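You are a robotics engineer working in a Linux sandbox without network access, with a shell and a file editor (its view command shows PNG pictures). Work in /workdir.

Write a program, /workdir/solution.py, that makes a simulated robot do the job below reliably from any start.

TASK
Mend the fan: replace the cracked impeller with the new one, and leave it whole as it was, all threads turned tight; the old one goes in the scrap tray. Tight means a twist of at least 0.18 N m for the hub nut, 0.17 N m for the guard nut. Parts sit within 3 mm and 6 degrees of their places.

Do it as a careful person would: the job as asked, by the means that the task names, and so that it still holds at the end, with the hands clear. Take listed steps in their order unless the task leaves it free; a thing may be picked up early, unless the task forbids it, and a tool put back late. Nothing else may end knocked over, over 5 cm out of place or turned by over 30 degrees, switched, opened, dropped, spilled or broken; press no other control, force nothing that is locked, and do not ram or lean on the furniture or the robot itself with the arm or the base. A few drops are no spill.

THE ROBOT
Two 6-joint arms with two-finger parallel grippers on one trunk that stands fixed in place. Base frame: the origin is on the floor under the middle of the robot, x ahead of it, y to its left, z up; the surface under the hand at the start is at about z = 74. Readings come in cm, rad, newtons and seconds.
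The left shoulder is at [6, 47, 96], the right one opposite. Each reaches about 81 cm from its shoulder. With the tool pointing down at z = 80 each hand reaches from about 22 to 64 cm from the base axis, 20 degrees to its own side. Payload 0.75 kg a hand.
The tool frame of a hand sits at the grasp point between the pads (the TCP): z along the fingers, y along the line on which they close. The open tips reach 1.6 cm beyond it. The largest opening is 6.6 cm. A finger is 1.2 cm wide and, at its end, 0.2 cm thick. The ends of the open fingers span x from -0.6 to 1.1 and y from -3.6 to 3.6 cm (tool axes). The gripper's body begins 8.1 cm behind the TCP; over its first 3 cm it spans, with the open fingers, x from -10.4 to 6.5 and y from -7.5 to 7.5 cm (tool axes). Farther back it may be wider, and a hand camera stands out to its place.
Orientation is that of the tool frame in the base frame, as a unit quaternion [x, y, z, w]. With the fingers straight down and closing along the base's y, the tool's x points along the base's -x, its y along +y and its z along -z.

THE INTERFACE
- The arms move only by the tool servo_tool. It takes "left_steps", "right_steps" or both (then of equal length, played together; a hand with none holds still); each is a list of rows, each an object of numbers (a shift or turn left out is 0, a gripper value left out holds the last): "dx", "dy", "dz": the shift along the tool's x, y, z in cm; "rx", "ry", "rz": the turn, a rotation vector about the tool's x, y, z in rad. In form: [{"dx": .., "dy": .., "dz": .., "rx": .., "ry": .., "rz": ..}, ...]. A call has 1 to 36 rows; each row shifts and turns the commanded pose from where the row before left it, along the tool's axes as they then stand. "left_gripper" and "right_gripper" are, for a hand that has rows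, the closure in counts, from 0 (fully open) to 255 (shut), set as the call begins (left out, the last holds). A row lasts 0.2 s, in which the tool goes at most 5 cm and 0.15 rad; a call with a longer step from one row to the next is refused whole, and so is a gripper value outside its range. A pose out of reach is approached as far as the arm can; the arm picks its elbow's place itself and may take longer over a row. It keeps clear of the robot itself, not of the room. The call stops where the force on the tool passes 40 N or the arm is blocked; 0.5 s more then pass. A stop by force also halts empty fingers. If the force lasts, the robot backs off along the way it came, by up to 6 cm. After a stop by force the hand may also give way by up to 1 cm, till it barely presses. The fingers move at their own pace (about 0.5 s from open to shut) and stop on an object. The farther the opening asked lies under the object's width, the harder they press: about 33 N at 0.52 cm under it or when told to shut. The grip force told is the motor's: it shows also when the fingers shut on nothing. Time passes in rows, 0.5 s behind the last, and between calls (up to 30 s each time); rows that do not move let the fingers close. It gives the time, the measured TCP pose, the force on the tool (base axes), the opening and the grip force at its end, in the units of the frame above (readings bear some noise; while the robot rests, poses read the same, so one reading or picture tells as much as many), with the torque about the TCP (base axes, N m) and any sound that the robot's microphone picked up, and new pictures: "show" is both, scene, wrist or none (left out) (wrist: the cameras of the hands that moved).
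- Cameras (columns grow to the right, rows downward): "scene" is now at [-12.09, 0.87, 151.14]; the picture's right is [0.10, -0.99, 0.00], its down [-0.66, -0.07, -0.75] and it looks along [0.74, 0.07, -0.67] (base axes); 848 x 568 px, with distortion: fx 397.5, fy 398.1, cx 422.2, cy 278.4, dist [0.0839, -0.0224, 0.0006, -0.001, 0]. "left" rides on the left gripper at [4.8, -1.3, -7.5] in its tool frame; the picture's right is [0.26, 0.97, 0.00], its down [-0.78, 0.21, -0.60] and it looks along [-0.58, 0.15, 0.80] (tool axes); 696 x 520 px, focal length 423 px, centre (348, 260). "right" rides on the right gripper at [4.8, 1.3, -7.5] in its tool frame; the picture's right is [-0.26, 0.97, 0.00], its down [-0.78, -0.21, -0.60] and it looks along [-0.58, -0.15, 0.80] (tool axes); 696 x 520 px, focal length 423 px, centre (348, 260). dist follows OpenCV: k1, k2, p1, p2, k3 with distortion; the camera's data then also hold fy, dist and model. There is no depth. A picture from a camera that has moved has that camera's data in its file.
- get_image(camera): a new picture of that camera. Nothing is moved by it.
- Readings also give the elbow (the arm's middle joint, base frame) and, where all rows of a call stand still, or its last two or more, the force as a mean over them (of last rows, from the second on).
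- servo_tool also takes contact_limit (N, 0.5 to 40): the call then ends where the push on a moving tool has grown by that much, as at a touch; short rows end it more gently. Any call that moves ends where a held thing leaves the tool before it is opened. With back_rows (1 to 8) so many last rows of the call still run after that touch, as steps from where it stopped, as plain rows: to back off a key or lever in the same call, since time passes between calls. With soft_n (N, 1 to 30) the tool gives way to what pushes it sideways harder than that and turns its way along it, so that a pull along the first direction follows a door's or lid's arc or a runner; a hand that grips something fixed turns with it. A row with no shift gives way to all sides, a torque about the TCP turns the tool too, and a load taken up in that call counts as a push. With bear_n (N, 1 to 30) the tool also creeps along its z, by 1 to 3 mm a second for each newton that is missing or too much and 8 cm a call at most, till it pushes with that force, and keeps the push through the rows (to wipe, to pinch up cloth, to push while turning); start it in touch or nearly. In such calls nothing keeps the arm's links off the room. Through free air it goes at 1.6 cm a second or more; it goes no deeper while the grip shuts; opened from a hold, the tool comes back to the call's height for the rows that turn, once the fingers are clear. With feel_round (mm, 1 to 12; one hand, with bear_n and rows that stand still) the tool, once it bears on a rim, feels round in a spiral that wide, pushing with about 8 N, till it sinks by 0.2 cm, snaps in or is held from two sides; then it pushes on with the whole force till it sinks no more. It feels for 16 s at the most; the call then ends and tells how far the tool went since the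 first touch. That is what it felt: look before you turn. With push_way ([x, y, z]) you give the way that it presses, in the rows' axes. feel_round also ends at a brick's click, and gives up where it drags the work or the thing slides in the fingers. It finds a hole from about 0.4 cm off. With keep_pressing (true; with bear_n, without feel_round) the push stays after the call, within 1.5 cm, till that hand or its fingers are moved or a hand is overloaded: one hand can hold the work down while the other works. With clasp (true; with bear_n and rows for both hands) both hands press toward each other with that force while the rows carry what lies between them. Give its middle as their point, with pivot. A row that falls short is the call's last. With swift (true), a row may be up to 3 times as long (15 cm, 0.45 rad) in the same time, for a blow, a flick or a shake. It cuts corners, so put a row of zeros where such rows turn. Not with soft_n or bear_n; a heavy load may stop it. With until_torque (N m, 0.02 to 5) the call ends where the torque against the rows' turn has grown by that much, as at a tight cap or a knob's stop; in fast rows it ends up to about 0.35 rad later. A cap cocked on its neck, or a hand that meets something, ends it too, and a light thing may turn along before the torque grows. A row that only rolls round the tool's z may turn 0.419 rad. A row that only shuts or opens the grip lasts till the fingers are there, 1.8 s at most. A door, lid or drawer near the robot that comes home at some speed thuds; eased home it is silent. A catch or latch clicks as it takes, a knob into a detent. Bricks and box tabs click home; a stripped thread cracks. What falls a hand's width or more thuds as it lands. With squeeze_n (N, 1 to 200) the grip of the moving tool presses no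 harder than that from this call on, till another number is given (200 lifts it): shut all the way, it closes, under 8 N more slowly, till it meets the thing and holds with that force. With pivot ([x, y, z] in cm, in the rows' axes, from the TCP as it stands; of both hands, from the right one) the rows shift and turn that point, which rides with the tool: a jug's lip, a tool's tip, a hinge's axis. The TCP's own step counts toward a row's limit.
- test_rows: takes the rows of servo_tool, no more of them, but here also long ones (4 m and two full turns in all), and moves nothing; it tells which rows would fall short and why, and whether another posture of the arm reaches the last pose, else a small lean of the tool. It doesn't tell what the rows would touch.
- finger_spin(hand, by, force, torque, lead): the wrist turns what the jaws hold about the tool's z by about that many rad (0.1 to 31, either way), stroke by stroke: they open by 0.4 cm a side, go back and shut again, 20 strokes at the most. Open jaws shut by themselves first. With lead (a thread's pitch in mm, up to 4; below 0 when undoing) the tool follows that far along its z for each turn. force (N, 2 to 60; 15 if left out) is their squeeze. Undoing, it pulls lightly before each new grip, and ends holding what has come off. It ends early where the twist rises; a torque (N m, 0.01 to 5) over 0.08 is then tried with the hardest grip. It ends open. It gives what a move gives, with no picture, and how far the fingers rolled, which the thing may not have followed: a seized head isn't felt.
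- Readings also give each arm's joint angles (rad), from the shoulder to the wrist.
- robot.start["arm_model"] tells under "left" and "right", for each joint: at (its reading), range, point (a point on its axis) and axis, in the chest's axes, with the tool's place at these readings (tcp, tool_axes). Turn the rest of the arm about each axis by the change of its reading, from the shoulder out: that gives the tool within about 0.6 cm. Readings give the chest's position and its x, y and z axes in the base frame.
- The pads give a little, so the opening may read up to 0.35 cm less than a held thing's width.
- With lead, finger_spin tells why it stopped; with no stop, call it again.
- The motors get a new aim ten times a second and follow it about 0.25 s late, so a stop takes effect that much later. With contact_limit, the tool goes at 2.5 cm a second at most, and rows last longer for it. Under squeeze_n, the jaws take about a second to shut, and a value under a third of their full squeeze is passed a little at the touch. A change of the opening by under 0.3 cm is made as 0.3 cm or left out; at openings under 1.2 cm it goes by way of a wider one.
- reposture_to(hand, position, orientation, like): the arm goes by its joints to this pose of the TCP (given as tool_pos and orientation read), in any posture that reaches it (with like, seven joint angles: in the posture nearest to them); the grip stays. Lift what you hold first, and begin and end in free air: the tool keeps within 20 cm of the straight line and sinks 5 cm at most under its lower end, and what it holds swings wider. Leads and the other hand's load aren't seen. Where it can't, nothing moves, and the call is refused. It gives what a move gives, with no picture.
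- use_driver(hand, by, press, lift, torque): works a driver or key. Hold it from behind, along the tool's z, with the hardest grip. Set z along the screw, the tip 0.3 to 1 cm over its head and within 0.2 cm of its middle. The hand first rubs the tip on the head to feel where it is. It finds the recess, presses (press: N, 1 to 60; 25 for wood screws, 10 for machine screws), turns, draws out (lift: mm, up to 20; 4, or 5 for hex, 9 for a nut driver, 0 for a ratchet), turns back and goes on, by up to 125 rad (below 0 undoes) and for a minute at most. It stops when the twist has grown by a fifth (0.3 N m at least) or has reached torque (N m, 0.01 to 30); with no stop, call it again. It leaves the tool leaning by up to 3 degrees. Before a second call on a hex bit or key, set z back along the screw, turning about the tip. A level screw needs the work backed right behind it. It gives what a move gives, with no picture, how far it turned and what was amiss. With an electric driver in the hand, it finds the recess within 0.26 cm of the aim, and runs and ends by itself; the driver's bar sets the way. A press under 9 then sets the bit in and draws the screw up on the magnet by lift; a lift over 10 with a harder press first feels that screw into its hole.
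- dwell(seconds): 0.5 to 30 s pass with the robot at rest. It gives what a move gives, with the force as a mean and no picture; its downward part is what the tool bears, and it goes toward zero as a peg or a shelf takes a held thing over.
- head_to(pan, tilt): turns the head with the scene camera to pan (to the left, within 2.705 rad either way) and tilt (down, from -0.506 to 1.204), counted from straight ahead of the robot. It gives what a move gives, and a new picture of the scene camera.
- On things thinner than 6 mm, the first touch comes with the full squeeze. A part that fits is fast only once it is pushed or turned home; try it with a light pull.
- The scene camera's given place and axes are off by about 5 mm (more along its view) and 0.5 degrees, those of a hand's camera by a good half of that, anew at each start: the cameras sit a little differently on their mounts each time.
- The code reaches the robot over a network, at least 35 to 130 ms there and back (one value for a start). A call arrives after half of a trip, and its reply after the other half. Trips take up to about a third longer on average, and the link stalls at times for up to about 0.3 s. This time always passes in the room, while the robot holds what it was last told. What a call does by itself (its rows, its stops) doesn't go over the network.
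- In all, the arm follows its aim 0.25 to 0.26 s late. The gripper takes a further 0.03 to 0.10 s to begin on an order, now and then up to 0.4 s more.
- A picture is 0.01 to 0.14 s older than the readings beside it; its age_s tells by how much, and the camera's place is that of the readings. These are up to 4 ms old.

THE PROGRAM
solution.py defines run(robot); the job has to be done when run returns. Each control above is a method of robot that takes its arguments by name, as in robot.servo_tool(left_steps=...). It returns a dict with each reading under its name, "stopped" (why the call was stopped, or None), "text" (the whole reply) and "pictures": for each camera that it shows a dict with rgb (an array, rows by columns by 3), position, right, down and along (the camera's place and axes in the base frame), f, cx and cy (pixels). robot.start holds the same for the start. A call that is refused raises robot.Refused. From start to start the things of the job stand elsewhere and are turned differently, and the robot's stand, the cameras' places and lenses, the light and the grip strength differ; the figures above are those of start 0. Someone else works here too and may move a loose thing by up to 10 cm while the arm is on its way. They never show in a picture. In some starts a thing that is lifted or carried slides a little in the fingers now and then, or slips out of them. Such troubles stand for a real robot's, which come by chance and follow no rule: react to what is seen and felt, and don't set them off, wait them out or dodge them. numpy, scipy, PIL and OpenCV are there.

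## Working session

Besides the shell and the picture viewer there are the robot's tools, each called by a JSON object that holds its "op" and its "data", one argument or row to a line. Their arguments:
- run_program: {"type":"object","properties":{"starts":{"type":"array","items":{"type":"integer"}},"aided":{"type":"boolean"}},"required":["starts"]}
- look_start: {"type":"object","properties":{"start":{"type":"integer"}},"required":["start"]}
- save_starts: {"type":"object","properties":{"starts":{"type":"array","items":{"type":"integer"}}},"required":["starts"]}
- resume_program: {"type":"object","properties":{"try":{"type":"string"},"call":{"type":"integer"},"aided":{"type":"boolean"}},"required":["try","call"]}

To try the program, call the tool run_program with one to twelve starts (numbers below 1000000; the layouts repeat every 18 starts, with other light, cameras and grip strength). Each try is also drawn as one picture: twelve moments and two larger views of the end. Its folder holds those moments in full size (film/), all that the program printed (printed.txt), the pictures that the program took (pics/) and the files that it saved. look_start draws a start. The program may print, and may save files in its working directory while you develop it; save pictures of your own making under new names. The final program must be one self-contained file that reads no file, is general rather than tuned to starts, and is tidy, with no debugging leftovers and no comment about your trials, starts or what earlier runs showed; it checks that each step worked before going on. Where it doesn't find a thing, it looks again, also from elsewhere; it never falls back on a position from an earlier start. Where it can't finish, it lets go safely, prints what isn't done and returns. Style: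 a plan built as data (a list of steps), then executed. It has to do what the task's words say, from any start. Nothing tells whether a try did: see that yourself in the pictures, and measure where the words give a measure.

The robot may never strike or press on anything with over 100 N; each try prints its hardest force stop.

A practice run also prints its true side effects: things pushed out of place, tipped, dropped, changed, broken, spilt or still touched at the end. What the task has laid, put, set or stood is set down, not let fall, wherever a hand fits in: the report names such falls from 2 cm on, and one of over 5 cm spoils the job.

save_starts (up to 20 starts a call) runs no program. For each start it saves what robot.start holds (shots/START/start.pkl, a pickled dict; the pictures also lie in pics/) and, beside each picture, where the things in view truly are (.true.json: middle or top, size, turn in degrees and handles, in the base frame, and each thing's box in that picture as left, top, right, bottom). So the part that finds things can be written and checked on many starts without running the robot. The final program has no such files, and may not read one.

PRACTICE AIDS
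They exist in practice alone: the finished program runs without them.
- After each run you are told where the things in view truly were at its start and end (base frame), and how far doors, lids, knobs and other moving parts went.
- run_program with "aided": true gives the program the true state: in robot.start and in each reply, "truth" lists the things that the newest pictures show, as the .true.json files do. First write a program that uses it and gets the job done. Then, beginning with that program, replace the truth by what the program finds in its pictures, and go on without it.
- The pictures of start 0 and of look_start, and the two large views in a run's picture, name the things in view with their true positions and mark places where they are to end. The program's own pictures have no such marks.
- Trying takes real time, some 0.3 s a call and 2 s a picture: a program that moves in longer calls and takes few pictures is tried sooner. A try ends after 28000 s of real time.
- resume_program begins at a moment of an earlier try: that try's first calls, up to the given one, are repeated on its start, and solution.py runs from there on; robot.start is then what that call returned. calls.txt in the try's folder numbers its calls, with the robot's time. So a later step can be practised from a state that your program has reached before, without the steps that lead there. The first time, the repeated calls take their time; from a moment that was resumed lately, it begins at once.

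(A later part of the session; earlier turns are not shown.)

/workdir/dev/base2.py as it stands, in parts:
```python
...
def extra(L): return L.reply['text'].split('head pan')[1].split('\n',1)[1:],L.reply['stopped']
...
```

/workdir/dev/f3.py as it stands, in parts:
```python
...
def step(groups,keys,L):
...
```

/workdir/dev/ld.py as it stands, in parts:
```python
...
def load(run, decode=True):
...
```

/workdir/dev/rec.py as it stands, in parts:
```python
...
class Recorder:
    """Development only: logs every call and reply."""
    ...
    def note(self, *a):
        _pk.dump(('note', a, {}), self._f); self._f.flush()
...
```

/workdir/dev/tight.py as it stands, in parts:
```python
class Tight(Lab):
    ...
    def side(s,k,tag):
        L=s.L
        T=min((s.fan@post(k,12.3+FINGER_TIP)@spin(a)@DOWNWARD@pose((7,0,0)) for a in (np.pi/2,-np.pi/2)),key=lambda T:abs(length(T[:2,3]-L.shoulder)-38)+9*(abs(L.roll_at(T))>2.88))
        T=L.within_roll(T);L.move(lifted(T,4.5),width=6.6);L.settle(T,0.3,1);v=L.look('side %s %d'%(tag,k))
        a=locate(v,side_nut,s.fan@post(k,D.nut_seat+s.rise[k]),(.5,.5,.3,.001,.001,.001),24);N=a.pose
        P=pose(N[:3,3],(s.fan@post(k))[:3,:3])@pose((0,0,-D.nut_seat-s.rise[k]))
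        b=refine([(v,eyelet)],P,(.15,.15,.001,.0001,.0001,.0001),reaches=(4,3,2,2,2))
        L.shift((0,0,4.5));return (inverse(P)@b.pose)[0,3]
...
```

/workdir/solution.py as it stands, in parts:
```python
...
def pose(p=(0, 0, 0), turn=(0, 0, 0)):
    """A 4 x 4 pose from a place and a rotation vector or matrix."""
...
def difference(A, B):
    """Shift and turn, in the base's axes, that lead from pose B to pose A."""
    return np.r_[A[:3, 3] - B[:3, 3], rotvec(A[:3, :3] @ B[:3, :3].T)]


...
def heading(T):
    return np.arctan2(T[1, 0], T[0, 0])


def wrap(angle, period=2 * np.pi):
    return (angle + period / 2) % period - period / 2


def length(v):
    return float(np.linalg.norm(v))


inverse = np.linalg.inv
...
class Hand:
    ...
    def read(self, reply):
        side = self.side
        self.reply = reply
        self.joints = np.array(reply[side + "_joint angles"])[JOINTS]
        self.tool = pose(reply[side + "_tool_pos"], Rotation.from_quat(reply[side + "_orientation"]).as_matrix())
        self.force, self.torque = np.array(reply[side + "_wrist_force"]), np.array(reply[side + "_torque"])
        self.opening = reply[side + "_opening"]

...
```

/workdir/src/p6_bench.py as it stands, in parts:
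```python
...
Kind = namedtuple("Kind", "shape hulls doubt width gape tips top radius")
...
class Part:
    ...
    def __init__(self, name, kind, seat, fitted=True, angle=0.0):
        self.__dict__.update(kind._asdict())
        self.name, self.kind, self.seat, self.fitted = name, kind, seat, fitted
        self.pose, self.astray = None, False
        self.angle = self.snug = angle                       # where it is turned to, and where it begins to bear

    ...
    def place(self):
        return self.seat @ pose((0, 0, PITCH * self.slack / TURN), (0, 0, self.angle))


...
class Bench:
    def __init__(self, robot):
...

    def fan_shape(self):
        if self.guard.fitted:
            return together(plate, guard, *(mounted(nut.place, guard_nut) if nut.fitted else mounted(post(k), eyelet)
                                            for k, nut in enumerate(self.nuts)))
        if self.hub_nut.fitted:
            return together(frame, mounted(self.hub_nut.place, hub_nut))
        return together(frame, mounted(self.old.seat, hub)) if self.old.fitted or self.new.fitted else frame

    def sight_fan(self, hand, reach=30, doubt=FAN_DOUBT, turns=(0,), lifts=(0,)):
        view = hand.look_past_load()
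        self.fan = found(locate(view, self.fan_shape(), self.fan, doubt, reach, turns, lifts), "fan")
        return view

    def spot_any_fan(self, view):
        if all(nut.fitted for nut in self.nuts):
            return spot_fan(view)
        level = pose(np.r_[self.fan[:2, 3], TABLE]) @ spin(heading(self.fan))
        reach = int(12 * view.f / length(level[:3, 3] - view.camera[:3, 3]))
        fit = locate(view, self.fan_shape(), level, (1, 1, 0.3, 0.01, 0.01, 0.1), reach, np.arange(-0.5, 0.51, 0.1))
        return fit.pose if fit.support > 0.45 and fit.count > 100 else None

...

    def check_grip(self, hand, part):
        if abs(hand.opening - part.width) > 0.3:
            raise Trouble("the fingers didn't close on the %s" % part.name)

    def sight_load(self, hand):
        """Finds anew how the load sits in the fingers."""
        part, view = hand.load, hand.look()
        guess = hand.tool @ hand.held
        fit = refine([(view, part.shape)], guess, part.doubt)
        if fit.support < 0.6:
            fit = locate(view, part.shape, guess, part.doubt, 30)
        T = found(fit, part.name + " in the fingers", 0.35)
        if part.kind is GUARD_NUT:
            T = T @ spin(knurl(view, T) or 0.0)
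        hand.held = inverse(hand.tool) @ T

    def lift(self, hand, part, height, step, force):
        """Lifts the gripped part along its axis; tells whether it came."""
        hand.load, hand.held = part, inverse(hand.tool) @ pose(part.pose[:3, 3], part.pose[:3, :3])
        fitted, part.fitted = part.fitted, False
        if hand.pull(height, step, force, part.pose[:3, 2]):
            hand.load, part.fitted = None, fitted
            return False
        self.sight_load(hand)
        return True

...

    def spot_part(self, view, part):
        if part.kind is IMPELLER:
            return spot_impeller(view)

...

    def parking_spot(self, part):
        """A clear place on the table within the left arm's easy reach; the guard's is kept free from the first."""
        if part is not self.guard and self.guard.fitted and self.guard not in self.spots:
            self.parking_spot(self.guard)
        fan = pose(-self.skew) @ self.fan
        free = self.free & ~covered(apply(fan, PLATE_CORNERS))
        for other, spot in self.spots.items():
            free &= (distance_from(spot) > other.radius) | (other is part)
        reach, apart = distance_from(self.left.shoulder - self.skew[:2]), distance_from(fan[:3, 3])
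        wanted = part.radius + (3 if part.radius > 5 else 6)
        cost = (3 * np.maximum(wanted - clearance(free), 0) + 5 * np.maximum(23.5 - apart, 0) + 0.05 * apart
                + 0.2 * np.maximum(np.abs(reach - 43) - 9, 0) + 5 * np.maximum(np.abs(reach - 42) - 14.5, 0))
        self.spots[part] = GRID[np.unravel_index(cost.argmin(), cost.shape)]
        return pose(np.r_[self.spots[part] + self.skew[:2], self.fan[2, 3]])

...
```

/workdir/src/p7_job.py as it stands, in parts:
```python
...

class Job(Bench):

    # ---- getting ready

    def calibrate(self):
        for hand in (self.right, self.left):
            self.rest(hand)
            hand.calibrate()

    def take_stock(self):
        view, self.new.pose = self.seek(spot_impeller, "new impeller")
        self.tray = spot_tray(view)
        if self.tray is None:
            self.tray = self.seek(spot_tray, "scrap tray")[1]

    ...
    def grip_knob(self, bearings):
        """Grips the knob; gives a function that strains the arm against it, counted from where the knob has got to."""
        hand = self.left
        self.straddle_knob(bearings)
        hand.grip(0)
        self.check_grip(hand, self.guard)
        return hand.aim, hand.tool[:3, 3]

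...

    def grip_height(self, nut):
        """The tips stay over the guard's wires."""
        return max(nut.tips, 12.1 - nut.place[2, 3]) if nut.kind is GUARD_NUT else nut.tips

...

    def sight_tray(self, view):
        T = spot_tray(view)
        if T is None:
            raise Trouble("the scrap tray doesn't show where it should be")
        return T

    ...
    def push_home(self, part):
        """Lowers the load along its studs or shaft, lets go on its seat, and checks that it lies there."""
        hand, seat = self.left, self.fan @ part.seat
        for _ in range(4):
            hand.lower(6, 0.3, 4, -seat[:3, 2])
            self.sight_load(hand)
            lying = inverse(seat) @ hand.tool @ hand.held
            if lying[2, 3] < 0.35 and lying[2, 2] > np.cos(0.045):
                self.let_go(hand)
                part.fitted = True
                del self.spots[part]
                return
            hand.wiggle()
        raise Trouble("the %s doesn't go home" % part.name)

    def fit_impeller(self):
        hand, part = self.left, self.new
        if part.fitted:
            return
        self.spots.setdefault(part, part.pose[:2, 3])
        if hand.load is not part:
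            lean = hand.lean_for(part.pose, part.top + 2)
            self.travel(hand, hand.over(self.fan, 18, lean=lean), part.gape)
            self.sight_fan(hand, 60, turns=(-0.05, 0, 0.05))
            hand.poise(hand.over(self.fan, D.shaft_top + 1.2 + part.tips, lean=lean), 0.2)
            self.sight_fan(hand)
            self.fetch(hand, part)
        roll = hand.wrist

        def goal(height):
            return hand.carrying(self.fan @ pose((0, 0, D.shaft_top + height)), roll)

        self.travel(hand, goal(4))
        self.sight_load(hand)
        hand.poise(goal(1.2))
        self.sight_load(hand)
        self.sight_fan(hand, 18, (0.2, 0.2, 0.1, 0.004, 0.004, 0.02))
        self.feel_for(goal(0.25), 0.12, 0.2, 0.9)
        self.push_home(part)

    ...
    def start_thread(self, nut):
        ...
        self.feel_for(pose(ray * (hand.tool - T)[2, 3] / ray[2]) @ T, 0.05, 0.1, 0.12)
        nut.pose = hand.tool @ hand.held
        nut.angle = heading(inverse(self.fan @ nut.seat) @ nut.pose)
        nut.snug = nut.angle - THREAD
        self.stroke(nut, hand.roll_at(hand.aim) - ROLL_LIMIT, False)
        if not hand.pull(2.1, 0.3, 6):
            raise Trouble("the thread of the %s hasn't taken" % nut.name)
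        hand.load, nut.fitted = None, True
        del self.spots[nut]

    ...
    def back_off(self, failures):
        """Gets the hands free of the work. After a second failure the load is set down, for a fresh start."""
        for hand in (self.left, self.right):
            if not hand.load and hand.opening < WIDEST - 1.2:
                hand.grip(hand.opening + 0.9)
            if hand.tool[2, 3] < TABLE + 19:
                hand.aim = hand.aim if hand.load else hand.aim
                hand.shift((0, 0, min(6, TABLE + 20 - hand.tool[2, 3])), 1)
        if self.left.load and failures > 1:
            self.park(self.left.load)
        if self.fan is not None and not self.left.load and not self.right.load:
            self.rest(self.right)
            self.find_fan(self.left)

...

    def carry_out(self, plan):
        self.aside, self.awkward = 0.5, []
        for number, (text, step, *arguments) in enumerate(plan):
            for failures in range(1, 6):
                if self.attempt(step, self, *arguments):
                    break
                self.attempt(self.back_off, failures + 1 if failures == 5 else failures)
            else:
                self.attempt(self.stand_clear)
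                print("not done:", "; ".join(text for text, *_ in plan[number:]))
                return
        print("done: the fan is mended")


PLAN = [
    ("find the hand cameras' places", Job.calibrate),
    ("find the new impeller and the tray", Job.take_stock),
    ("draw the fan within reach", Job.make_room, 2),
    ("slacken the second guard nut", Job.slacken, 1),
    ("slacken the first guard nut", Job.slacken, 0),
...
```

```bash
cd /workdir && cat mk.sh dev/rec.py dev/dbg.py dev/lab.py dev/sh.py dev/ld.py; ls runs | tail -20; nproc
```

```text
#!/bin/bash
# mk.sh dev/eN.py : experiment build
cd /workdir; cat dev/rec.py src_old/p[1-4]*.py dev/dbg.py "$@" > solution.py; python3 -c "import solution"
import pickle as _pk, cv2 as _cv, os as _os
class Recorder:
    """Development only: logs every call and reply."""
    def __init__(self, robot):
        self._r, self.start, self.Refused, self.n = robot, robot.start, robot.Refused, 0
        self.truth=robot.start.get('truth'); self._f = open('rec.pkl', 'wb'); self._put('start', {}, robot.start)
        if len(robot.start.get('pictures') or {})<3:
            self.start=dict(robot.start); self.start['pictures']={c:self.get_image(camera=c)['pictures'][c] for c in ('left','right','scene')}
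    def _put(self, name, kw, r):
        r = dict(r)
        if r.get('pictures'):
            r['pictures'] = {c: dict(p, rgb=_cv.imencode('.png', p['rgb'])[1]) for c, p in r['pictures'].items()}
        _pk.dump((name, kw, r), self._f); self._f.flush()
    def note(self, *a):
        _pk.dump(('note', a, {}), self._f); self._f.flush()
    def __getattr__(self, name):
        def call(**kw):
            r = getattr(self._r, name)(**kw); self.n += 1
            self._put(name, kw, r)
            if r.get('pictures'): self.truth=r.get('truth')
            return r
        return call
np.set_printoptions(precision=2, suppress=True, linewidth=200)
def show6(d): return '%s %s'%(d[:3],np.degrees(d[3:]).round(1))
def say(h,tag,T=None):
    r=h.reply; extra=r['text'].split('head pan')[1].split('\n',1)[1:]
    print(tag,'#%d'%h.robot.n,'t',r['time_s'],'p',h.tool[:3,3],'err',show6(difference(h.tool,h.aim if T is None else T)),'q6 %.2f'%h.joints[5],'F',h.force,'T',h.torque,'w',h.opening,r['stopped'] or '',extra or '',flush=True)
def things(tr,name): return [t for t in tr or [] if t['name']==name]
def truth(h,*names):
    print('   truth',[(t['name'][-5:],t.get('centre'),t['yaw'],t.get('tilt')) for t in h.robot.truth or [] if t['name'] in names],flush=True)
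_look=Hand.look
def _look2(self,tag=''):
    v=_look(self); self.robot.note('pic',tag,v.camera,self.tool,self.opening); return v
Hand.look=_look2
import pickle, os, glob
def checkpoint(robot,state):
    pickle.dump(state,open('state_%d.pkl'%robot.n,'wb'))
def hand_state(h): return {k:v for k,v in h.__dict__.items() if k not in('robot','reply')}
def restore(robot,path,side='left',key='L'):
    st=pickle.load(open('/workdir/runs/'+path,'rb'));h=Hand(robot,side);h.__dict__.update(st[key]);return h,st
import sys,time,pickle,json; sys.path.insert(0,'/workdir/dev')
from sh import pics,load,mont
import glob
for _f in sorted(glob.glob('/workdir/src/p[1-9]*.py')): exec(open(_f).read())
np.set_printoptions(precision=2,suppress=True,linewidth=200)
def campose(p): return pose(p['position'],np.stack([p['right'],p['down'],p['along']],1))
def draw(v,items,k=1,g=0.7,crop=None):
    im=cv2.resize((255*(v.rgb[:,:,::-1]/255.)**g).astype(np.uint8),None,fx=k,fy=k,interpolation=cv2.INTER_CUBIC)
    for n,(shape,T) in enumerate(items):
        for u in v.trace(shape,T)[1]: cv2.circle(im,tuple(np.round(((u+.5)*k-.5)*8).astype(int)),7,[(0,255,0),(0,255,255),(255,0,255)][n%3],-1,cv2.LINE_AA,3)
    if crop: im=im[int(crop[0]*k):int(crop[1]*k),int(crop[2]*k):int(crop[3]*k)]
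    return im
def show6(d): return '%s %s'%(d[:3],np.degrees(d[3:]).round(1))
def bundle(jobs,keys,reaches,spread=(2,2,2,.2,.2,.2),verbose=True):
    """jobs: list of [views, shape, T]; keys: names in D or (name,index)"""
    def bump(k,d):
        if isinstance(k,tuple): getattr(D,k[0])[k[1]]+=d
        else: setattr(D,k,getattr(D,k)+d)
    nk=len(keys)
    for reach in reaches:
        H=np.zeros((nk+6*len(jobs),)*2);b=np.zeros(len(H))
        for i,(views,shape,T) in enumerate(jobs):
          for v in views:
            off,cl,wt,S=v.match(shape,T,reach);e,u,n,_=v.trace(shape,T);Jk=[]
            for k in keys:
                bump(k,1e-6);u2=v.trace(shape,T)[1];bump(k,-1e-6)
                Jk.append(((u2-u)*n).sum(1)/1e-6 if len(u2)==len(u) else 0*off)
            Jm=np.c_[np.array(Jk).T,S];w=cl*wt/(1+(off/(0.35*reach))**2);ix=np.r_[:nk,nk+6*i:nk+6*i+6]
            H[np.ix_(ix,ix)]+=Jm.T@(Jm*w[:,None]);b[ix]+=Jm.T@(w*off)
        reg=np.r_[np.ones(nk)*20,np.tile(1/np.square(spread),len(jobs))]
        x=np.linalg.solve(H+np.diag(reg),b)
        for k,d in zip(keys,x): bump(k,d)
        for i,j in enumerate(jobs): j[2]=nudged(j[2],x[nk+6*i:nk+6*i+6])
    if verbose:
        for k in dict.fromkeys(k[0] if isinstance(k,tuple) else k for k in keys): print(k,np.round(getattr(D,k),3).tolist())
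def views(run,side='left'):
    """recorded hand views with calibrated cameras"""
    E=load(run);out=[];n=0
    for i,(nm,kw,r) in enumerate(E):
        if nm not in('note','start'): n+=1
        if nm=='note' and kw[0]=='pic' and len(kw)>2:
            pr=E[i-1][2];cam=list(pr['pictures'])[0]
            if cam!=side: continue
            v=View(pr['pictures'][cam],kw[2]);v.tag,v.tool,v.opening,v.n,v.truth=kw[1],kw[3],kw[4],n,pr.get('truth')
            mask_fingers(v,v.tool,v.opening);out.append(v)
    return out
"""python3 dev/sh.py run [first last] : montage of wrist pictures"""
import sys; sys.path.insert(0,'/workdir/dev')
from ld import *; from mont import *
def pics(run,cam=None):
    E=load(run); out=[]; n=0
    for i,(nm,kw,r) in enumerate(E):
        if nm not in('note','start'): n+=1
        if nm!='start':
            for c,p in (r.get('pictures') or {}).items():
                tag=E[i+1][1][1] if i+1<len(E) and E[i+1][0]=='note' and E[i+1][1][0]=='pic' else ''
                if cam is None or c==cam: out.append(dict(p,tag=tag,n=n,cam=c,truth=r.get('truth')))
    return out
if __name__=='__main__':
    import argparse
    a=argparse.ArgumentParser();a.add_argument('run');a.add_argument('sel',nargs='?',default=':');a.add_argument('-c',default='0,340,100,600');a.add_argument('-s',type=float,default=1);a.add_argument('-n',type=int,default=3);a.add_argument('-t',default='');a.add_argument('-g',type=float,default=0.75);a.add_argument('-cam',default='left')
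    a=a.parse_args();P=pics(a.run,a.cam);P=list(enumerate(P))
    if a.t: P=[p for p in P if any(t in p[1]['tag'] for t in a.t.split(','))]
    P=eval('P['+a.sel+']') if ':' in a.sel else [P[int(i)] for i in a.sel.split(',')]
    y0,y1,x0,x1=map(int,a.c.split(','))
    mont([(255*(p['rgb'][y0:y1,x0:x1,::-1]/255.)**a.g).astype(np.uint8) for i,p in P],'/workdir/v/a.png',a.n,a.s,[f"{i} #{p['n']} {p['tag']}" for i,p in P])
import pickle, cv2, glob, numpy as np
np.set_printoptions(precision=2, suppress=True, linewidth=200)
def load(run, decode=True):
    d = glob.glob(f'/workdir/runs/{int(run):03d}_*')[0] if str(run).isdigit() else run
    out=[]
    with open(d+'/rec.pkl','rb') as f:
        while True:
            try: e=pickle.load(f)
            except Exception: break
            if decode:
                for p in (e[2].get('pictures') or {}).values(): p['rgb']=cv2.imdecode(p['rgb'],1)
            out.append(e)
    return out
048_start10
049_start10
050_start0
050_start1
050_start2
050_start3
050_start4
050_start5
050_start6
050_start7
050_start8
051_start10
051_start11
051_start12
051_start13
051_start14
051_start15
051_start16
051_start17
051_start9
2
```

View /workdir/start0/pics/000_scene.png

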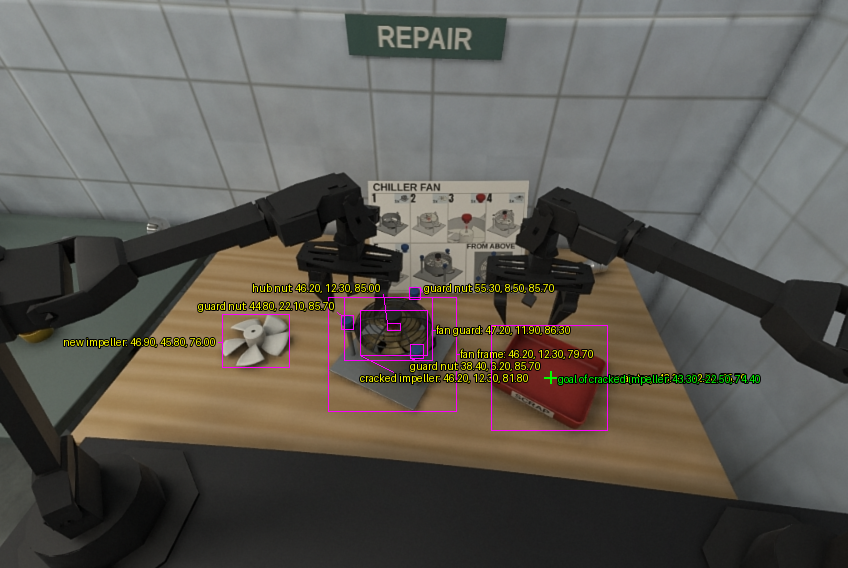

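```bash
cd /workdir && python3 - <<'E'
import json,glob
t=json.load(open(glob.glob('shots/0/pics/*scene*.true.json')[0]))
print(t if isinstance(t,list) else t.keys())
E
ls runs/049_start10 | head -30; tail -5 runs/049_start10/calls.txt; cat dev/tight.py | head -120
```

```text
dict_keys(['time_s', 'things'])
calls.txt
film
film.png
pics
printed.txt
rec.pkl
solution.py
state_212.pkl
1648 2318.1 s servo_tool
1649 2323.3 s servo_tool
1650 2326.5 s servo_tool
1651 2326.6 s get_image
1652 2327.7 s servo_tool
class Tight(Lab):
    def __init__(s,robot,state):
        s.robot=robot=Recorder(robot)
        s.L,st=restore(robot,state);s.fan=st['fan'];s.on=[0,1,2];s.rise=st.get('rise',[0.1,0.1,0.1])
    def save(s): checkpoint(s.robot,dict(L=hand_state(s.L),fan=s.fan,rise=s.rise))
    def angle(s,k):
        return wrap(Lab.angle(s,k)-120*k,360)
    def to(s,k,target,fast=0,limit=0.36,step=0.06):
        L=s.L;nut=s.approach(k,-ROLL_LIMIT);L.grip(0);L.look('held');a=s.angle(k);need=np.radians((a-target)%360)
        if fast: L.roll(-ROLL_LIMIT+fast)
        need-=fast;n=int(np.ceil(need/step))
        s.creep(k,1,n,limit,need/n)
        L.grip(3.2);L.look('done');print(k,'wanted',target,'got',s.angle(k));L.shift((0,0,3))
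    def shoves(s,dirs,tag,by=1.5):
        L=s.L;s.knob(1);base=L.aim;L.look('m %s start'%tag)
        for a in dirs:
            d=s.fan[:3,:3]@np.array([np.cos(np.radians(a)),np.sin(np.radians(a)),0])
            L.play([pose(d*by*t)@base for t in (.3,.6,1,1)]);L.look('m %s %d'%(tag,a));print(tag,a,s.fan[:3,:3].T@L.force,s.fan[:3,:3].T@(L.tool-base)[:3,3])
            if a!=dirs[-1]: L.play([pose(d*by*t)@base for t in (.5,0)])
        L.play([pose(d*by*t)@base for t in (.8,.6,.5)],5.2);L.grip(5.2);L.look('m %s open'%tag);L.shift((0,0,4))
    def side(s,k,tag):
        L=s.L
        T=min((s.fan@post(k,12.3+FINGER_TIP)@spin(a)@DOWNWARD@pose((7,0,0)) for a in (np.pi/2,-np.pi/2)),key=lambda T:abs(length(T[:2,3]-L.shoulder)-38)+9*(abs(L.roll_at(T))>2.88))
        T=L.within_roll(T);L.move(lifted(T,4.5),width=6.6);L.settle(T,0.3,1);v=L.look('side %s %d'%(tag,k))
        a=locate(v,side_nut,s.fan@post(k,D.nut_seat+s.rise[k]),(.5,.5,.3,.001,.001,.001),24);N=a.pose
        P=pose(N[:3,3],(s.fan@post(k))[:3,:3])@pose((0,0,-D.nut_seat-s.rise[k]))
        b=refine([(v,eyelet)],P,(.15,.15,.001,.0001,.0001,.0001),reaches=(4,3,2,2,2))
        L.shift((0,0,4.5));return (inverse(P)@b.pose)[0,3]
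    def sides(s,tag):
        x=np.array([s.side(k,tag) for k in range(3)]);print('SHIFT',tag,(x*100).round(0),'sum %.0f'%(100*x.sum()),flush=True)
    def poke(s,a,by=2.0):
        L=s.L;d=s.fan[:3,:3]@np.array([np.cos(np.radians(a)),np.sin(np.radians(a)),0])
        R=min((s.fan@spin(np.radians(a)+b)@DOWNWARD for b in (np.pi/2,-np.pi/2)),key=lambda T:abs(L.roll_at(lifted(T,18))))
        def at(z): return pose(s.fan[:3,3],R[:3,:3])@pose((0,0,-z-FINGER_TIP))
        L.move(at(18),width=5.2);L.settle(at(15.5),0.2,2);s.fan=locate(L.look('knob'),closed_fan(s.on),s.fan,FANSP,24).pose
        L.settle(at(13.5),0.15);base=L.aim;p0=L.tool[:3,3]
        for i in range(1,9):
            L.play([pose(d*0.3*i)@base])
            if (L.tool[:3,3]-p0)@d>1.0: break
        print('poke',a,i,'%.2f'%((L.tool[:3,3]-p0)@d),'%.1f'%(L.force@d))
        L.play([pose(d*0.3*i*t)@base for t in (.6,.3,.2)]);L.shift((0,0,4))
def side_nut(eye): return joined([guard_nut(eye)]+[line(0.78*o+0.1*UP,0.78*o+0.45*UP,6,outward=o,kind=BLUE,weight=3.0) for o in (np.cross(UP,eye)/length(eye[:2])*sg for sg in (1,-1))])
```

```bash
cd /workdir && python3 - <<'E'
import json,glob
t=json.load(open(glob.glob('shots/0/pics/*scene*.true.json')[0]))
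for x in t['things']: print(x)
E
cat dev/base2.py | head -120; cat dev/base.py
```

```text
{'name': 'fan frame', 'centre': [46.2, 12.3, 79.7], 'size': [22.0, 22.0, 11.4], 'yaw': -112.0, 'tilt': 0, 'foot_top_z': [74.0, 85.4], 'box': [328, 297, 456, 411]}
{'name': 'new impeller', 'centre': [46.9, 45.8, 76.0], 'size': [15.0, 15.0, 4.1], 'yaw': 107.0, 'tilt': 0, 'foot_top_z': [74.0, 78.1], 'handles': [[46.9, 45.9, 77.3]], 'box': [222, 314, 289, 367]}
{'name': 'fan guard', 'centre': [47.2, 11.9, 86.3], 'size': [18.9, 19.5, 4.3], 'yaw': -112.0, 'tilt': 0, 'foot_top_z': [84.1, 88.4], 'handles': [[46.2, 12.3, 87.8]], 'box': [344, 297, 432, 360]}
{'name': 'hub nut', 'centre': [46.2, 12.3, 85.0], 'size': [3.0, 3.0, 2.2], 'yaw': -112.0, 'tilt': 0, 'foot_top_z': [83.9, 86.1], 'box': [387, 323, 400, 330]}
{'name': 'guard nut', 'centre': [55.3, 8.5, 85.7], 'size': [2.5, 2.5, 2.2], 'yaw': -112.0, 'tilt': 0, 'foot_top_z': [84.6, 86.8], 'box': [409, 287, 420, 299]}
{'name': 'guard nut', 'centre': [44.8, 22.1, 85.7], 'size': [2.5, 2.5, 2.2], 'yaw': -112.0, 'tilt': 0, 'foot_top_z': [84.6, 86.8], 'box': [341, 315, 353, 329]}
{'name': 'guard nut', 'centre': [38.4, 6.2, 85.7], 'size': [2.5, 2.5, 2.2], 'yaw': -112.0, 'tilt': 0, 'foot_top_z': [84.6, 86.8], 'box': [410, 344, 423, 358]}
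{'name': 'cracked impeller', 'centre': [46.2, 12.3, 81.8], 'size': [15.0, 15.0, 4.1], 'yaw': -112.0, 'tilt': 0, 'foot_top_z': [79.8, 83.9], 'handles': [[46.2, 12.3, 83.1]], 'box': [360, 310, 427, 355]}
{'name': 'fan scrap', 'top': [43.3, -22.5, 74.4], 'size': [18.8, 17.3], 'yaw': -118.0}
{'name': 'scrap tray', 'centre': [43.3, -22.5, 75.7], 'size': [20.0, 18.5, 3.5], 'yaw': -118.0, 'tilt': 0, 'foot_top_z': [74.0, 77.5], 'box': [491, 325, 607, 430]}
FANSP=(1,1,1,.06,.06,.1)
NUTSP=(.4,.4,.3,.001,.001,.001)
def ring_points(r,*zs): return np.concatenate([circle(r,z,16).points for z in zs])
NUT_HULL=[np.r_[ring_points(D.nut_r,D.nut_head,D.nut_top),ring_points(0.8,0)]]
HUBNUT_HULL=[np.r_[ring_points(D.hub_nut_r,D.hub_nut_head,D.hub_nut_top),ring_points(1.1,0)]]
IMP_HULL=[ring_points(D.hub_r,0,D.hub_top)]+[apply(spin(k*2*np.pi/5),np.r_[blade_corners(),[[1.6,-1.5,0.3],[2.1,-0.3,2.1]]]) for k in range(5)]
class Asm:
    def __init__(s,robot,state='023_start10/state_235.pkl'):
        s.robot=robot=Recorder(robot)
        s.L,st=restore(robot,state);s.fan=st['fan'];s.st=st
    def up(s,z=97):
        s.L.shift((0,0,z-s.L.aim[2,3]))
    def centre(s,shape,T,z,roll,tol=0.15,look_first=False,sp=NUTSP,reach=18,turns=(0,)):
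        L=s.L
        for i in range(4):
            def goal(): return L.rolled(T@pose((0,0,z+FINGER_TIP))@DOWNWARD,roll)@pose((0.06,0,0))
            if i or not look_first: L.settle(goal(),tol,tries=2)
            f=locate(L.look('open'),shape,T,sp,reach,turns)
            if f.support<0.5: raise Trouble('lost %.2f'%f.support)
            T=f.pose;e=difference(L.tool,goal())
            if length(e[:2])<tol and abs(e[2])<1.5*tol: break
        return T
    def take_nut(s,shape,xy,width,z,roll=-2.8):
        L=s.L;s.up()
        T=pose(np.r_[xy,74],s.fan[:3,:3])
        L.move(L.rolled(pose(np.r_[xy,97])@DOWNWARD,roll),width=width)
        L.move(L.rolled(T@pose((0,0,7))@DOWNWARD,roll));L.grip(width)
        f=locate(L.look('find'),shape,T,(1,1,1,.001,.001,.001),60,lifts=(-1,0,1));T=f.pose;print('found',f.support,T[:3,3])
        T=s.centre(shape,T,2.7,roll,0.2);T=s.centre(shape,T,z,roll,0.1)
        L.grip(0);held=inverse(L.tool)@T;L.shift((0,0,3),1);
        f=refine([(L.look('held'),shape)],L.tool@held,NUTSP);s.held=inverse(L.tool)@f.pose;print('held',f.support,held[:3,3],s.held[:3,3],L.opening)
        s.up()
    def masked(s,hulls,tag):
        v=s.L.look(tag)
        for h in hulls: v.mask(v.project(apply(s.L.tool@s.held,h)))
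        return v
    def over(s,shape,hulls,place,z,roll,tol=0.06):
        L=s.L
        for i in range(4):
            def goal(): return L.rolled(s.fan@place@pose((0,0,z))@inverse(s.held),roll)
            L.settle(goal(),tol,tries=3)
            f=locate(s.masked(hulls,'over'),shape,s.fan,(.5,.5,.5,.02,.02,.03),18)
            print('  over %.2f'%f.support,f.count,show6(difference(f.pose@place,s.fan@place)),end='');s.fan=f.pose
            e=difference(L.tool@s.held,s.fan@place@pose((0,0,z)));print(' e',e[:3])
            if length(e[:2])<tol: break
BAND=np.abs(STICTION)
def onesided(L,T,k=2.6,n=4,gain=0.8):
    slope=L.forward(L.solve(T))[1]
    down=np.linalg.solve(slope,np.r_[0,0,-1,0,0,0])
    sense=np.where(np.abs(down)>0.001,np.sign(down),1)
    back=-slope@(sense*BAND)*k
    goal=nudged(T,L.lag)
    L.play(L.way(nudged(goal,back))+[nudged(goal,back)]+[nudged(goal,back*(1-t)) for t in np.arange(1,n+1)/n])
    miss=difference(T,L.tool);L.lag=L.lag+miss*(1 if length(miss[:3])>0.25 else 0.5)
    return miss
def extra(L): return L.reply['text'].split('head pan')[1].split('\n',1)[1:],L.reply['stopped']
def carrying(L,part,held,roll):
    """tool pose that puts the held round part at part, wrist at roll"""
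    T=part@inverse(held)
    return part@spin(L.roll_at(T)-roll)@inverse(held)

def tap(L,T,press,k=2.6,n=4):
    slope=L.forward(L.solve(T))[1]
    down=np.linalg.solve(slope,np.r_[0,0,-1,0,0,0])
    sense=np.where(np.abs(down)>0.001,np.sign(down),1)
    back=-slope@(sense*BAND)*k
    goal=nudged(T,L.lag);hover=lifted(goal,0.4)
    L.play([lifted(L.aim,z) for z in (1,2,2)]+[nudged(hover,back)]*2+[nudged(hover,back*(1-t)) for t in (.3,.6,.85,1)]+[lifted(goal,z) for z in np.linspace(0.22,-press,5)])
    miss=difference(T,L.tool);L.lag[:2]+=0.5*miss[:2];L.lag[5]+=0.5*miss[5]
    return -miss
def lower(L,force=3,step=0.1,count=15):
    f0=L.force[2]
    for i in range(count):
        L.shift((0,0,-step))
        if L.force[2]-f0>force: return True
def hunt(L,T,sigma=0.1,hole=0.05,count=15,press=0.25,aside=0.5):
    onesided(L,T@pose((0,aside,-0.5)));onesided(L,T@pose((0,aside,-0.4)));lower(L)
    first=difference(L.tool,T);top=first[2];print('top',first[:3],'%.1f'%L.force[2])
    ray=(T@L.mount)[:3,3]-(T@pose((0,0,3)))[:3,3];T=pose(ray*top/ray[2]*np.array([-1,-1,1])*[-1,-1,1])@T
    g=np.stack(np.meshgrid(*[np.arange(-.3,.301,.01)]*2),-1);chance=np.exp(-(g**2).sum(2)/2/sigma**2)
    for i in range(count):
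        aim=g.reshape(-1,2)[ndimage.gaussian_filter(chance,4).argmax()]
        d=tap(L,pose(np.r_[aim,0])@T,press);at=aim+d[:2];print('  tap',aim,at,'%.2f %.1f'%(d[2],L.force[2]),end=' ')
        if L.force[2]<3.5: lower(L,3,0.1,3);d[2]=difference(L.tool,T)[2];print('%.2f %.1f'%(d[2],L.force[2]),end=' ')
        print(flush=True)
        if d[2]<-0.12: return at
        chance*=1-0.9/(1+(np.linalg.norm(g-at,axis=2)/hole)**6)
def guard_hulls():
    H=[ring_points(D.knob_r,D.knob_foot,D.knob_top)]+[apply(post(k),ring_points(D.eyelet_r,D.rim_top,D.eyelet_top)) for k in range(3)]
    for r,z in zip(D.ring_r,D.ring_z):
        p=circle(r,z,30).points;H+=list(np.stack([p,np.roll(p,1,0)],1))
    b=np.c_[[2]+D.ring_r,np.zeros(7),D.ring_z[:1]+D.ring_z]
    for k in range(6):
        p=apply(spin(k*np.pi/3),b);H+=list(np.stack([p[1:],p[:-1]],1))
    return H
GUARD_HULL=guard_hulls()
def screw(s,shape,nut,width,tips,limit=0.3,coarse=5,count=10):
    L=s.L
    for n in range(count):
        if n>=coarse:
            o=[];r0=L.roll_at(L.tool);step=0.25
            while L.roll_at(L.aim)+step<2.92:
                L.play([L.aim@spin(step)]);o.append('%.0f:%.0f'%(np.degrees(L.roll_at(L.tool)-r0),100*L.torque[2]))
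                if abs(L.torque[2])>0.13: step=0.05
                if abs(L.torque[2])>limit: break
            print(' '.join(o))
        else: L.roll(ROLL_LIMIT,-0.09*(n>0))
        tq=L.torque[2];print(n,'stroke',L.force,'%.2f'%tq)
        if n==0:
            for i in range(7):
                L.shift((0,0,0.3))
                if L.force[2]<-6: break
            else: raise Trouble('not on')
            L.shift((0,0,-0.3*i))
        L.grip(width);L.roll(-ROLL_LIMIT)
        nut=s.centre(shape,nut,max(tips,12.1-(inverse(s.fan)@nut)[2,3] if tips>1.2 else 0),-ROLL_LIMIT,0.2,True)
        print('  nut %.2f'%(inverse(s.fan)@nut)[2,3],[(t['centre'],t['yaw']) for t in L.robot.truth if 'nut' in t['name'] and length(np.array(t['centre'][:2])-nut[:2,3])<2])
        if abs(tq)>limit or n==count-1: break
        L.grip(0)
    L.shift((0,0,4))
FANSP=(1,1,1,.06,.06,.1)
NUTSP=(.4,.4,.3,.001,.001,.001)
class Lab:
    def __init__(s,robot):
        s.robot=robot=Recorder(robot)
        s.L,s.R=L,R=Hand(robot,'left'),Hand(robot,'right')
        fr=things(robot.start['truth'],'fan frame')[0];fan=pose(np.r_[fr['centre'][:2],74],(0,0,np.radians(fr['yaw']+90)))
        R.move(pose((30,-40,105))@spin(np.pi)@DOWNWARD)
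        L.move(L.rolled(pose((38,45,98))@DOWNWARD,0))
        L.calibrate()
        L.move(L.rolled(pose(fan[:3,3]+[0,0,28])@DOWNWARD,0),width=3.2)
        s.on=[0,1,2];s.rise=[0,0,0]
        s.fan=locate(L.look('top'),closed_fan(s.on),fan,FANSP,60,(-.08,0,.08),(-1,0,1)).pose
        s.variant=int(os.getcwd().split('start')[-1].split('/')[0])//18
    def angle(s,k):
        t=s.robot.truth;fr=things(t,'fan frame')
        N=[n for n in things(t,'guard nut') if length(np.array(n['centre'][:2])-(s.fan@post(k))[:2,3])<5]
        return wrap(N[0]['yaw']-fr[0]['yaw'],360) if N and fr else np.nan
    def centre(s,nut,z,roll,tol=0.15,look_first=False):
        L=s.L
        for i in range(4):
            def goal(): return L.rolled(nut@pose((0,0,z+FINGER_TIP))@DOWNWARD,roll)@pose((0.08,0,0))
            if i or not look_first: L.settle(goal(),tol,tries=2)
            f=locate(L.look('open'),guard_nut,nut,NUTSP,18)
            if f.support<0.5: raise Trouble('lost')
            nut=f.pose;e=difference(L.tool,goal())
            if length(e[:2])<tol and abs(e[2])<1.5*tol: break
        return nut
    def approach(s,k,roll,z=1.5):
        L=s.L
        def at(z): return L.within_roll(s.fan@post(k,z+FINGER_TIP)@DOWNWARD)
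        L.move(at(16),width=3.2)
        L.settle(at(14),0.3,2)
        s.fan=locate(L.look('nut'),closed_fan(s.on),s.fan,FANSP,24).pose
        nut=s.fan@post(k,D.nut_seat+s.rise[k])
        L.roll(roll)
        nut=s.centre(nut,2.7,roll,0.2)
        return s.centre(nut,z,roll)
    def radial_roll(s,k):
        return min((s.L.roll_at(s.fan@post(k,14)@spin(a)@DOWNWARD) for a in (np.pi/2,-np.pi/2)),key=abs)
    def loosen(s,k,turns=2):
        L=s.L;nut=s.approach(k,ROLL_LIMIT)
        for t in range(4):
            L.grip(0);r0=L.roll_at(L.tool);low=0
            for i in range(16):
                L.play([L.aim@spin(-0.08)])
                low=low+1 if abs(L.torque[2])<0.13 else 0
                if low>=3 and i>=12: break
            if low>=3: break
            L.grip(3.2);L.roll(ROLL_LIMIT);nut=s.centre(nut,1.5,ROLL_LIMIT,0.2,True)
        L.roll(-ROLL_LIMIT,0.08)
        for n in range(turns-1):
            L.grip(3.2);L.roll(ROLL_LIMIT);nut=s.centre(lifted(nut,.09),1.5,ROLL_LIMIT,0.25,True);L.grip(0);L.roll(-ROLL_LIMIT,0.09)
        L.grip(3.2);L.look('loose');print('loosened',k,t,s.angle(k),flush=True);L.shift((0,0,3));s.rise[k]=0.09*turns
    def creep(s,k,sense,count,limit=9,step=0.07):
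        L=s.L;L.grip(0);L.look('held');a=s.angle(k);o=[];r0=L.roll_at(L.tool);high=0
        for i in range(count):
            L.play([L.aim@spin(sense*step)]);o.append('%.0f:%.0f'%(a-np.degrees(L.roll_at(L.tool)-r0),100*abs(L.torque[2])))
            if abs(L.torque[2])>limit: break
        L.look('after');print('TURN',k,' '.join(o),'->',s.angle(k),flush=True)
        return s.angle(k)
    def knob(s,k):
        L=s.L
        def at(z): return L.within_roll(s.fan@spin(k*2*np.pi/3)@pose((0,0,z+FINGER_TIP))@DOWNWARD)
        L.move(at(18),width=5.2);L.settle(at(15.5),0.2,2)
        s.fan=locate(L.look('knob'),closed_fan(s.on),s.fan,FANSP,24).pose
        L.settle(at(13.4),0.1);L.grip(0)
```

```bash
cd /workdir && cat > dev/wrap.py <<'E'


# ---- development only: logging, checkpoints, resuming
import pickle, os, sys, time, traceback, functools
np.set_printoptions(precision=2, suppress=True, linewidth=250)
_S = dict(robot=None, job=None, depth=0, t=0.0, base=0, f=None)
def log(*a):
    _S['f'].write('%7.1f #%d %s%s\n' % (_S['t'], _S['base'] + _S['robot'].n, '  ' * _S['depth'], ' '.join(str(x) for x in a))); _S['f'].flush()
def _short(x):
    if isinstance(x, Part): return x.name + (str(_S['job'].nuts.index(x)) if x in _S['job'].nuts else '')
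    if isinstance(x, Hand): return x.side[0].upper()
    if isinstance(x, Job): return ''
    if isinstance(x, np.ndarray): return '%s@%.0f' % (x[:3, 3], np.degrees(heading(x))) if x.shape == (4, 4) else str(x) if x.size < 8 else 'arr'
    if isinstance(x, (float, np.floating)): return '%.2f' % x
    if isinstance(x, (tuple, list)): return '(' + ','.join(_short(y) for y in x[:6]) + ')'
    if isinstance(x, (View, np.bool_, bool)) or callable(x): return str(x) if not isinstance(x, View) and not callable(x) else '.'
    return str(x)
def traced(cls, name, after=None, enter=True):
    fn = getattr(cls, name, None)
    if fn is None: return
    @functools.wraps(fn)
    def wrapped(*a, **k):
        head = name + ' ' + ' '.join(_short(x) for x in a) + ' ' + ' '.join('%s=%s' % (n, _short(x)) for n, x in k.items())
        if enter: log(head)
        _S['depth'] += 1
        try: r = fn(*a, **k)
        except Exception as e:
            log('!!', name, repr(e)); raise
        finally: _S['depth'] -= 1
        if after: log('=' if enter else head + ' =', after(r, *a))
        return r
    setattr(cls, name, wrapped)
def _truth(name, T):
    tr = _S['robot'].truth or []
    c = [t for t in tr if t['name'].endswith(name) and 'centre' in t]
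    return min(c, key=lambda t: length(np.array(t['centre'][:2]) - T[:2, 3])) if c and T is not None else None
def _partinfo(part):
    job = _S['job']; t = _truth(part.name, part.pose); fr = _truth('fan frame', job.fan); s = _short(part.pose)
    if 'nut' in part.name:
        s += ' ang %.0f slack %.0f' % (np.degrees(part.angle), np.degrees(part.slack))
        if t and fr and part.fitted:
            s += ' angerr %.0f' % wrap(np.degrees(part.angle + heading(part.seat)) - (t['yaw'] - fr['yaw']), 360)
        elif t: s += ' headerr %.0f' % wrap(np.degrees(heading(part.pose)) - t['yaw'] - 90, 360)
    return s + (' true %s y%s t%s' % (t['centre'], t['yaw'], t['tilt']) if t else '')
def _faninfo():
    job = _S['job']; fr = _truth('fan frame', job.fan)
    return _short(job.fan) + ' tilt %.1f' % np.degrees(np.arccos(min(1, job.fan[2, 2]))) + (' true %s y%s t%s' % (fr['centre'][:2], fr['yaw'] + 90, fr['tilt']) if fr else '')
def _hs(h): return 'p %s F %s w %.2f' % (h.tool[:3, 3], h.force, h.opening)
_read = Hand.read
def _read2(self, reply): _read(self, reply); _S['t'] = reply['time_s']
Hand.read = _read2
_look = Hand.look
def _look2(self):
    v = _look(self); f = sys._getframe(1); names = []
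    while f and len(names) < 3:
        if f.f_code.co_name not in ('wrapped', 'look_past_load'): names.append(f.f_code.co_name)
        f = f.f_back
    self.robot.note('pic', '/'.join(names[::-1]), v.camera, self.tool, self.opening); return v
Hand.look = _look2
_found = found
def found(fit, what, *a, **k):
    _S['fit'] = 'sup %.2f n%d' % (fit.support, fit.count)
    try: return _found(fit, what, *a, **k)
    except Trouble: log('!! fit', what, _S['fit'], _short(fit.pose)); raise
for _n in dir(Job):
    if _n.startswith('_') or _n in ('carry_out', 'attempt', 'fan_shape', 'grasp', 'grip_height', 'check_grip', 'views', 'travel', 'rest') or not callable(getattr(Job, _n)): continue
    if _n == 'sight_fan': traced(Job, _n, lambda r, j, *a: _S['fit'] + ' ' + _faninfo(), False)
    elif _n == 'sight': traced(Job, _n, lambda r, j, h, p, *a: _S['fit'] + ' ' + _partinfo(p) + ' off %s' % (inverse(h.tool) @ p.pose)[:3, 3], False)
    elif _n == 'sight_load': traced(Job, _n, lambda r, j, h: _S['fit'] + ' held %s tilt %.1f w %.2f' % (_short(h.held), np.degrees(np.arccos(min(1, (h.tool @ h.held)[2, 2]))), h.opening), False)
    elif _n == 'stroke': traced(Job, _n, lambda r, j, nut, *a: 'tw %.2f ang %.0f slack %.0f F %s' % (r, np.degrees(nut.angle), np.degrees(nut.slack), j.left.force), False)
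    elif _n in ('creep', 'lift', 'parking_spot', 'set_nut', 'spot_part', 'seek', 'spot_any_fan', 'sight_tray'): traced(Job, _n, lambda r, *a: _short(r))
    else: traced(Job, _n)
traced(Hand, 'tap', lambda r, h, *a: '%s %s' % (r, _hs(h)), False)
for _n in ('lower', 'pull'): traced(Hand, _n, lambda r, h, *a: '%s %s' % (r, _hs(h)), False)
for _n in ('poise', 'settle'): traced(Hand, _n, lambda r, h, T, *a: 'miss %s lag %s' % (difference(T, h.tool)[:3], h.lag[:3]), False)
traced(Hand, 'travel', lambda r, h, *a: _hs(h), False)
_PLAIN = (np.ndarray, float, int, bool, type(None), np.floating, np.bool_, str)
def _pack(x, job):
    if isinstance(x, Part): return ('__part', job.parts.index(x))
    if isinstance(x, dict): return ('__dict', [(_pack(k, job), _pack(v, job)) for k, v in x.items()])
    if isinstance(x, (list, set)): return ('__' + type(x).__name__, [_pack(v, job) for v in x])
    return x
def _unpack(x, job):
    if isinstance(x, tuple) and x and isinstance(x[0], str):
        if x[0] == '__part': return job.parts[x[1]]
        if x[0] == '__dict': return {_unpack(k, job): _unpack(v, job) for k, v in x[1]}
        if x[0] == '__list': return [_unpack(v, job) for v in x[1]]
        if x[0] == '__set': return {_unpack(v, job) for v in x[1]}
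    return x
def _owners(job): return [job, job.left, job.right] + job.parts
def save_state(job, index):
    skip = {'robot', 'left', 'right', 'nuts', 'parts', 'guard', 'hub_nut', 'old', 'new', 'kind', 'name', 'seat'} | set(Kind._fields)
    st = [{k: _pack(v, job) for k, v in o.__dict__.items() if k not in skip} for o in _owners(job)]
    n = _S['base'] + job.robot.n
    pickle.dump((index, n, st), open('state_%02d_%d.pkl' % (index, n), 'wb'))
def run(robot):
    _S['robot'] = robot = Recorder(robot); _S['f'] = open('log.txt', 'w'); t0 = time.process_time()
    _S['job'] = job = Job(robot); first = 0
    if RESUME:
        first, _S['base'], st = pickle.load(open('/workdir/runs/' + RESUME, 'rb'))
        _S['base'] -= 0
        for o, d in zip(_owners(job), st): o.__dict__.update({k: _unpack(v, job) for k, v in d.items()})
    def hook(index, step):
        def hooked(job, *a):
            save_state(job, index); log('==== STEP', index, PLAN[index][0])
            if index == STOP: raise SystemExit
            return getattr(job, step.__name__)(*a)
        return hooked
    plan = [(text, hook(i, step), *a) for i, (text, step, *a) in enumerate(PLAN)][first:]
    try:
        if 'experiment' in globals(): experiment(job, plan)
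        else: job.carry_out(plan)
    except SystemExit: pass
    except Exception: log(traceback.format_exc()); print(traceback.format_exc()[-700:])
    print('t %.0f calls %d cpu %.0f' % (_S['t'], _S['base'] + robot.n, time.process_time() - t0))
E
cat > mk2.sh <<'E'
#!/bin/bash
# mk2.sh [-r RUN/state.pkl] [-s STOP] [extra.py] : development build;  mk2.sh final : the real file
cd /workdir
real() { first=1; for f in src/p[1-9]*.py; do [ $first = 1 ] || printf '\n\n'; first=0; cat $f; done; }
if [ "$1" = final ]; then real > solution.py; else
R=None; S=None
while getopts r:s: o; do case $o in r) R="'$OPTARG'";; s) S=$OPTARG;; esac; done; shift $((OPTIND-1))
{ cat dev/rec.py; real; echo "RESUME, STOP = $R, $S"; cat dev/wrap.py "$@"; } > solution.py; fi
python3 -c "import solution"
E
chmod +x mk2.sh
python3 - <<'E'
import re
p='src/p7_job.py';s=open(p).read()
s=s.replace("                hand.aim = hand.aim if hand.load else hand.aim\n","")
s=s.replace("        self.aside, self.awkward = 0.5, []\n","")
s=s.replace("class Job(Bench):\n\n","class Job(Bench):\n    def __init__(self, robot):\n        super().__init__(robot)\n        self.aside = 0.5                                     # where a nut first touches its stud, by turns to either side\n        self.awkward = []                                    # guard nuts that have caught, the latest last\n\n")
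s=s.replace('"""Grips the knob; gives a function that strains the arm against it, counted from where the knob has got to."""','"""Grips the knob; gives the commanded pose and the tool\'s place."""')
s=s.replace("del self.spots[part]","self.spots.pop(part, None)").replace("del self.spots[nut]","self.spots.pop(nut, None)")
s=s.replace("        self.spots.setdefault(part, part.pose[:2, 3])\n","")
open(p,'w').write(s)
p='src/p6_bench.py';s=open(p).read()
s=s.replace("inverse(hand.tool) @ pose(part.pose[:3, 3], part.pose[:3, :3])","inverse(hand.tool) @ part.pose")
open(p,'w').write(s)
E
./mk2.sh -s 8 && python3 -m pyflakes solution.py 2>&1 | head
```

```text
python3.13: No module named pyflakes
```

```bash
cd /workdir && ./mk2.sh
```

```text
(no output)
```

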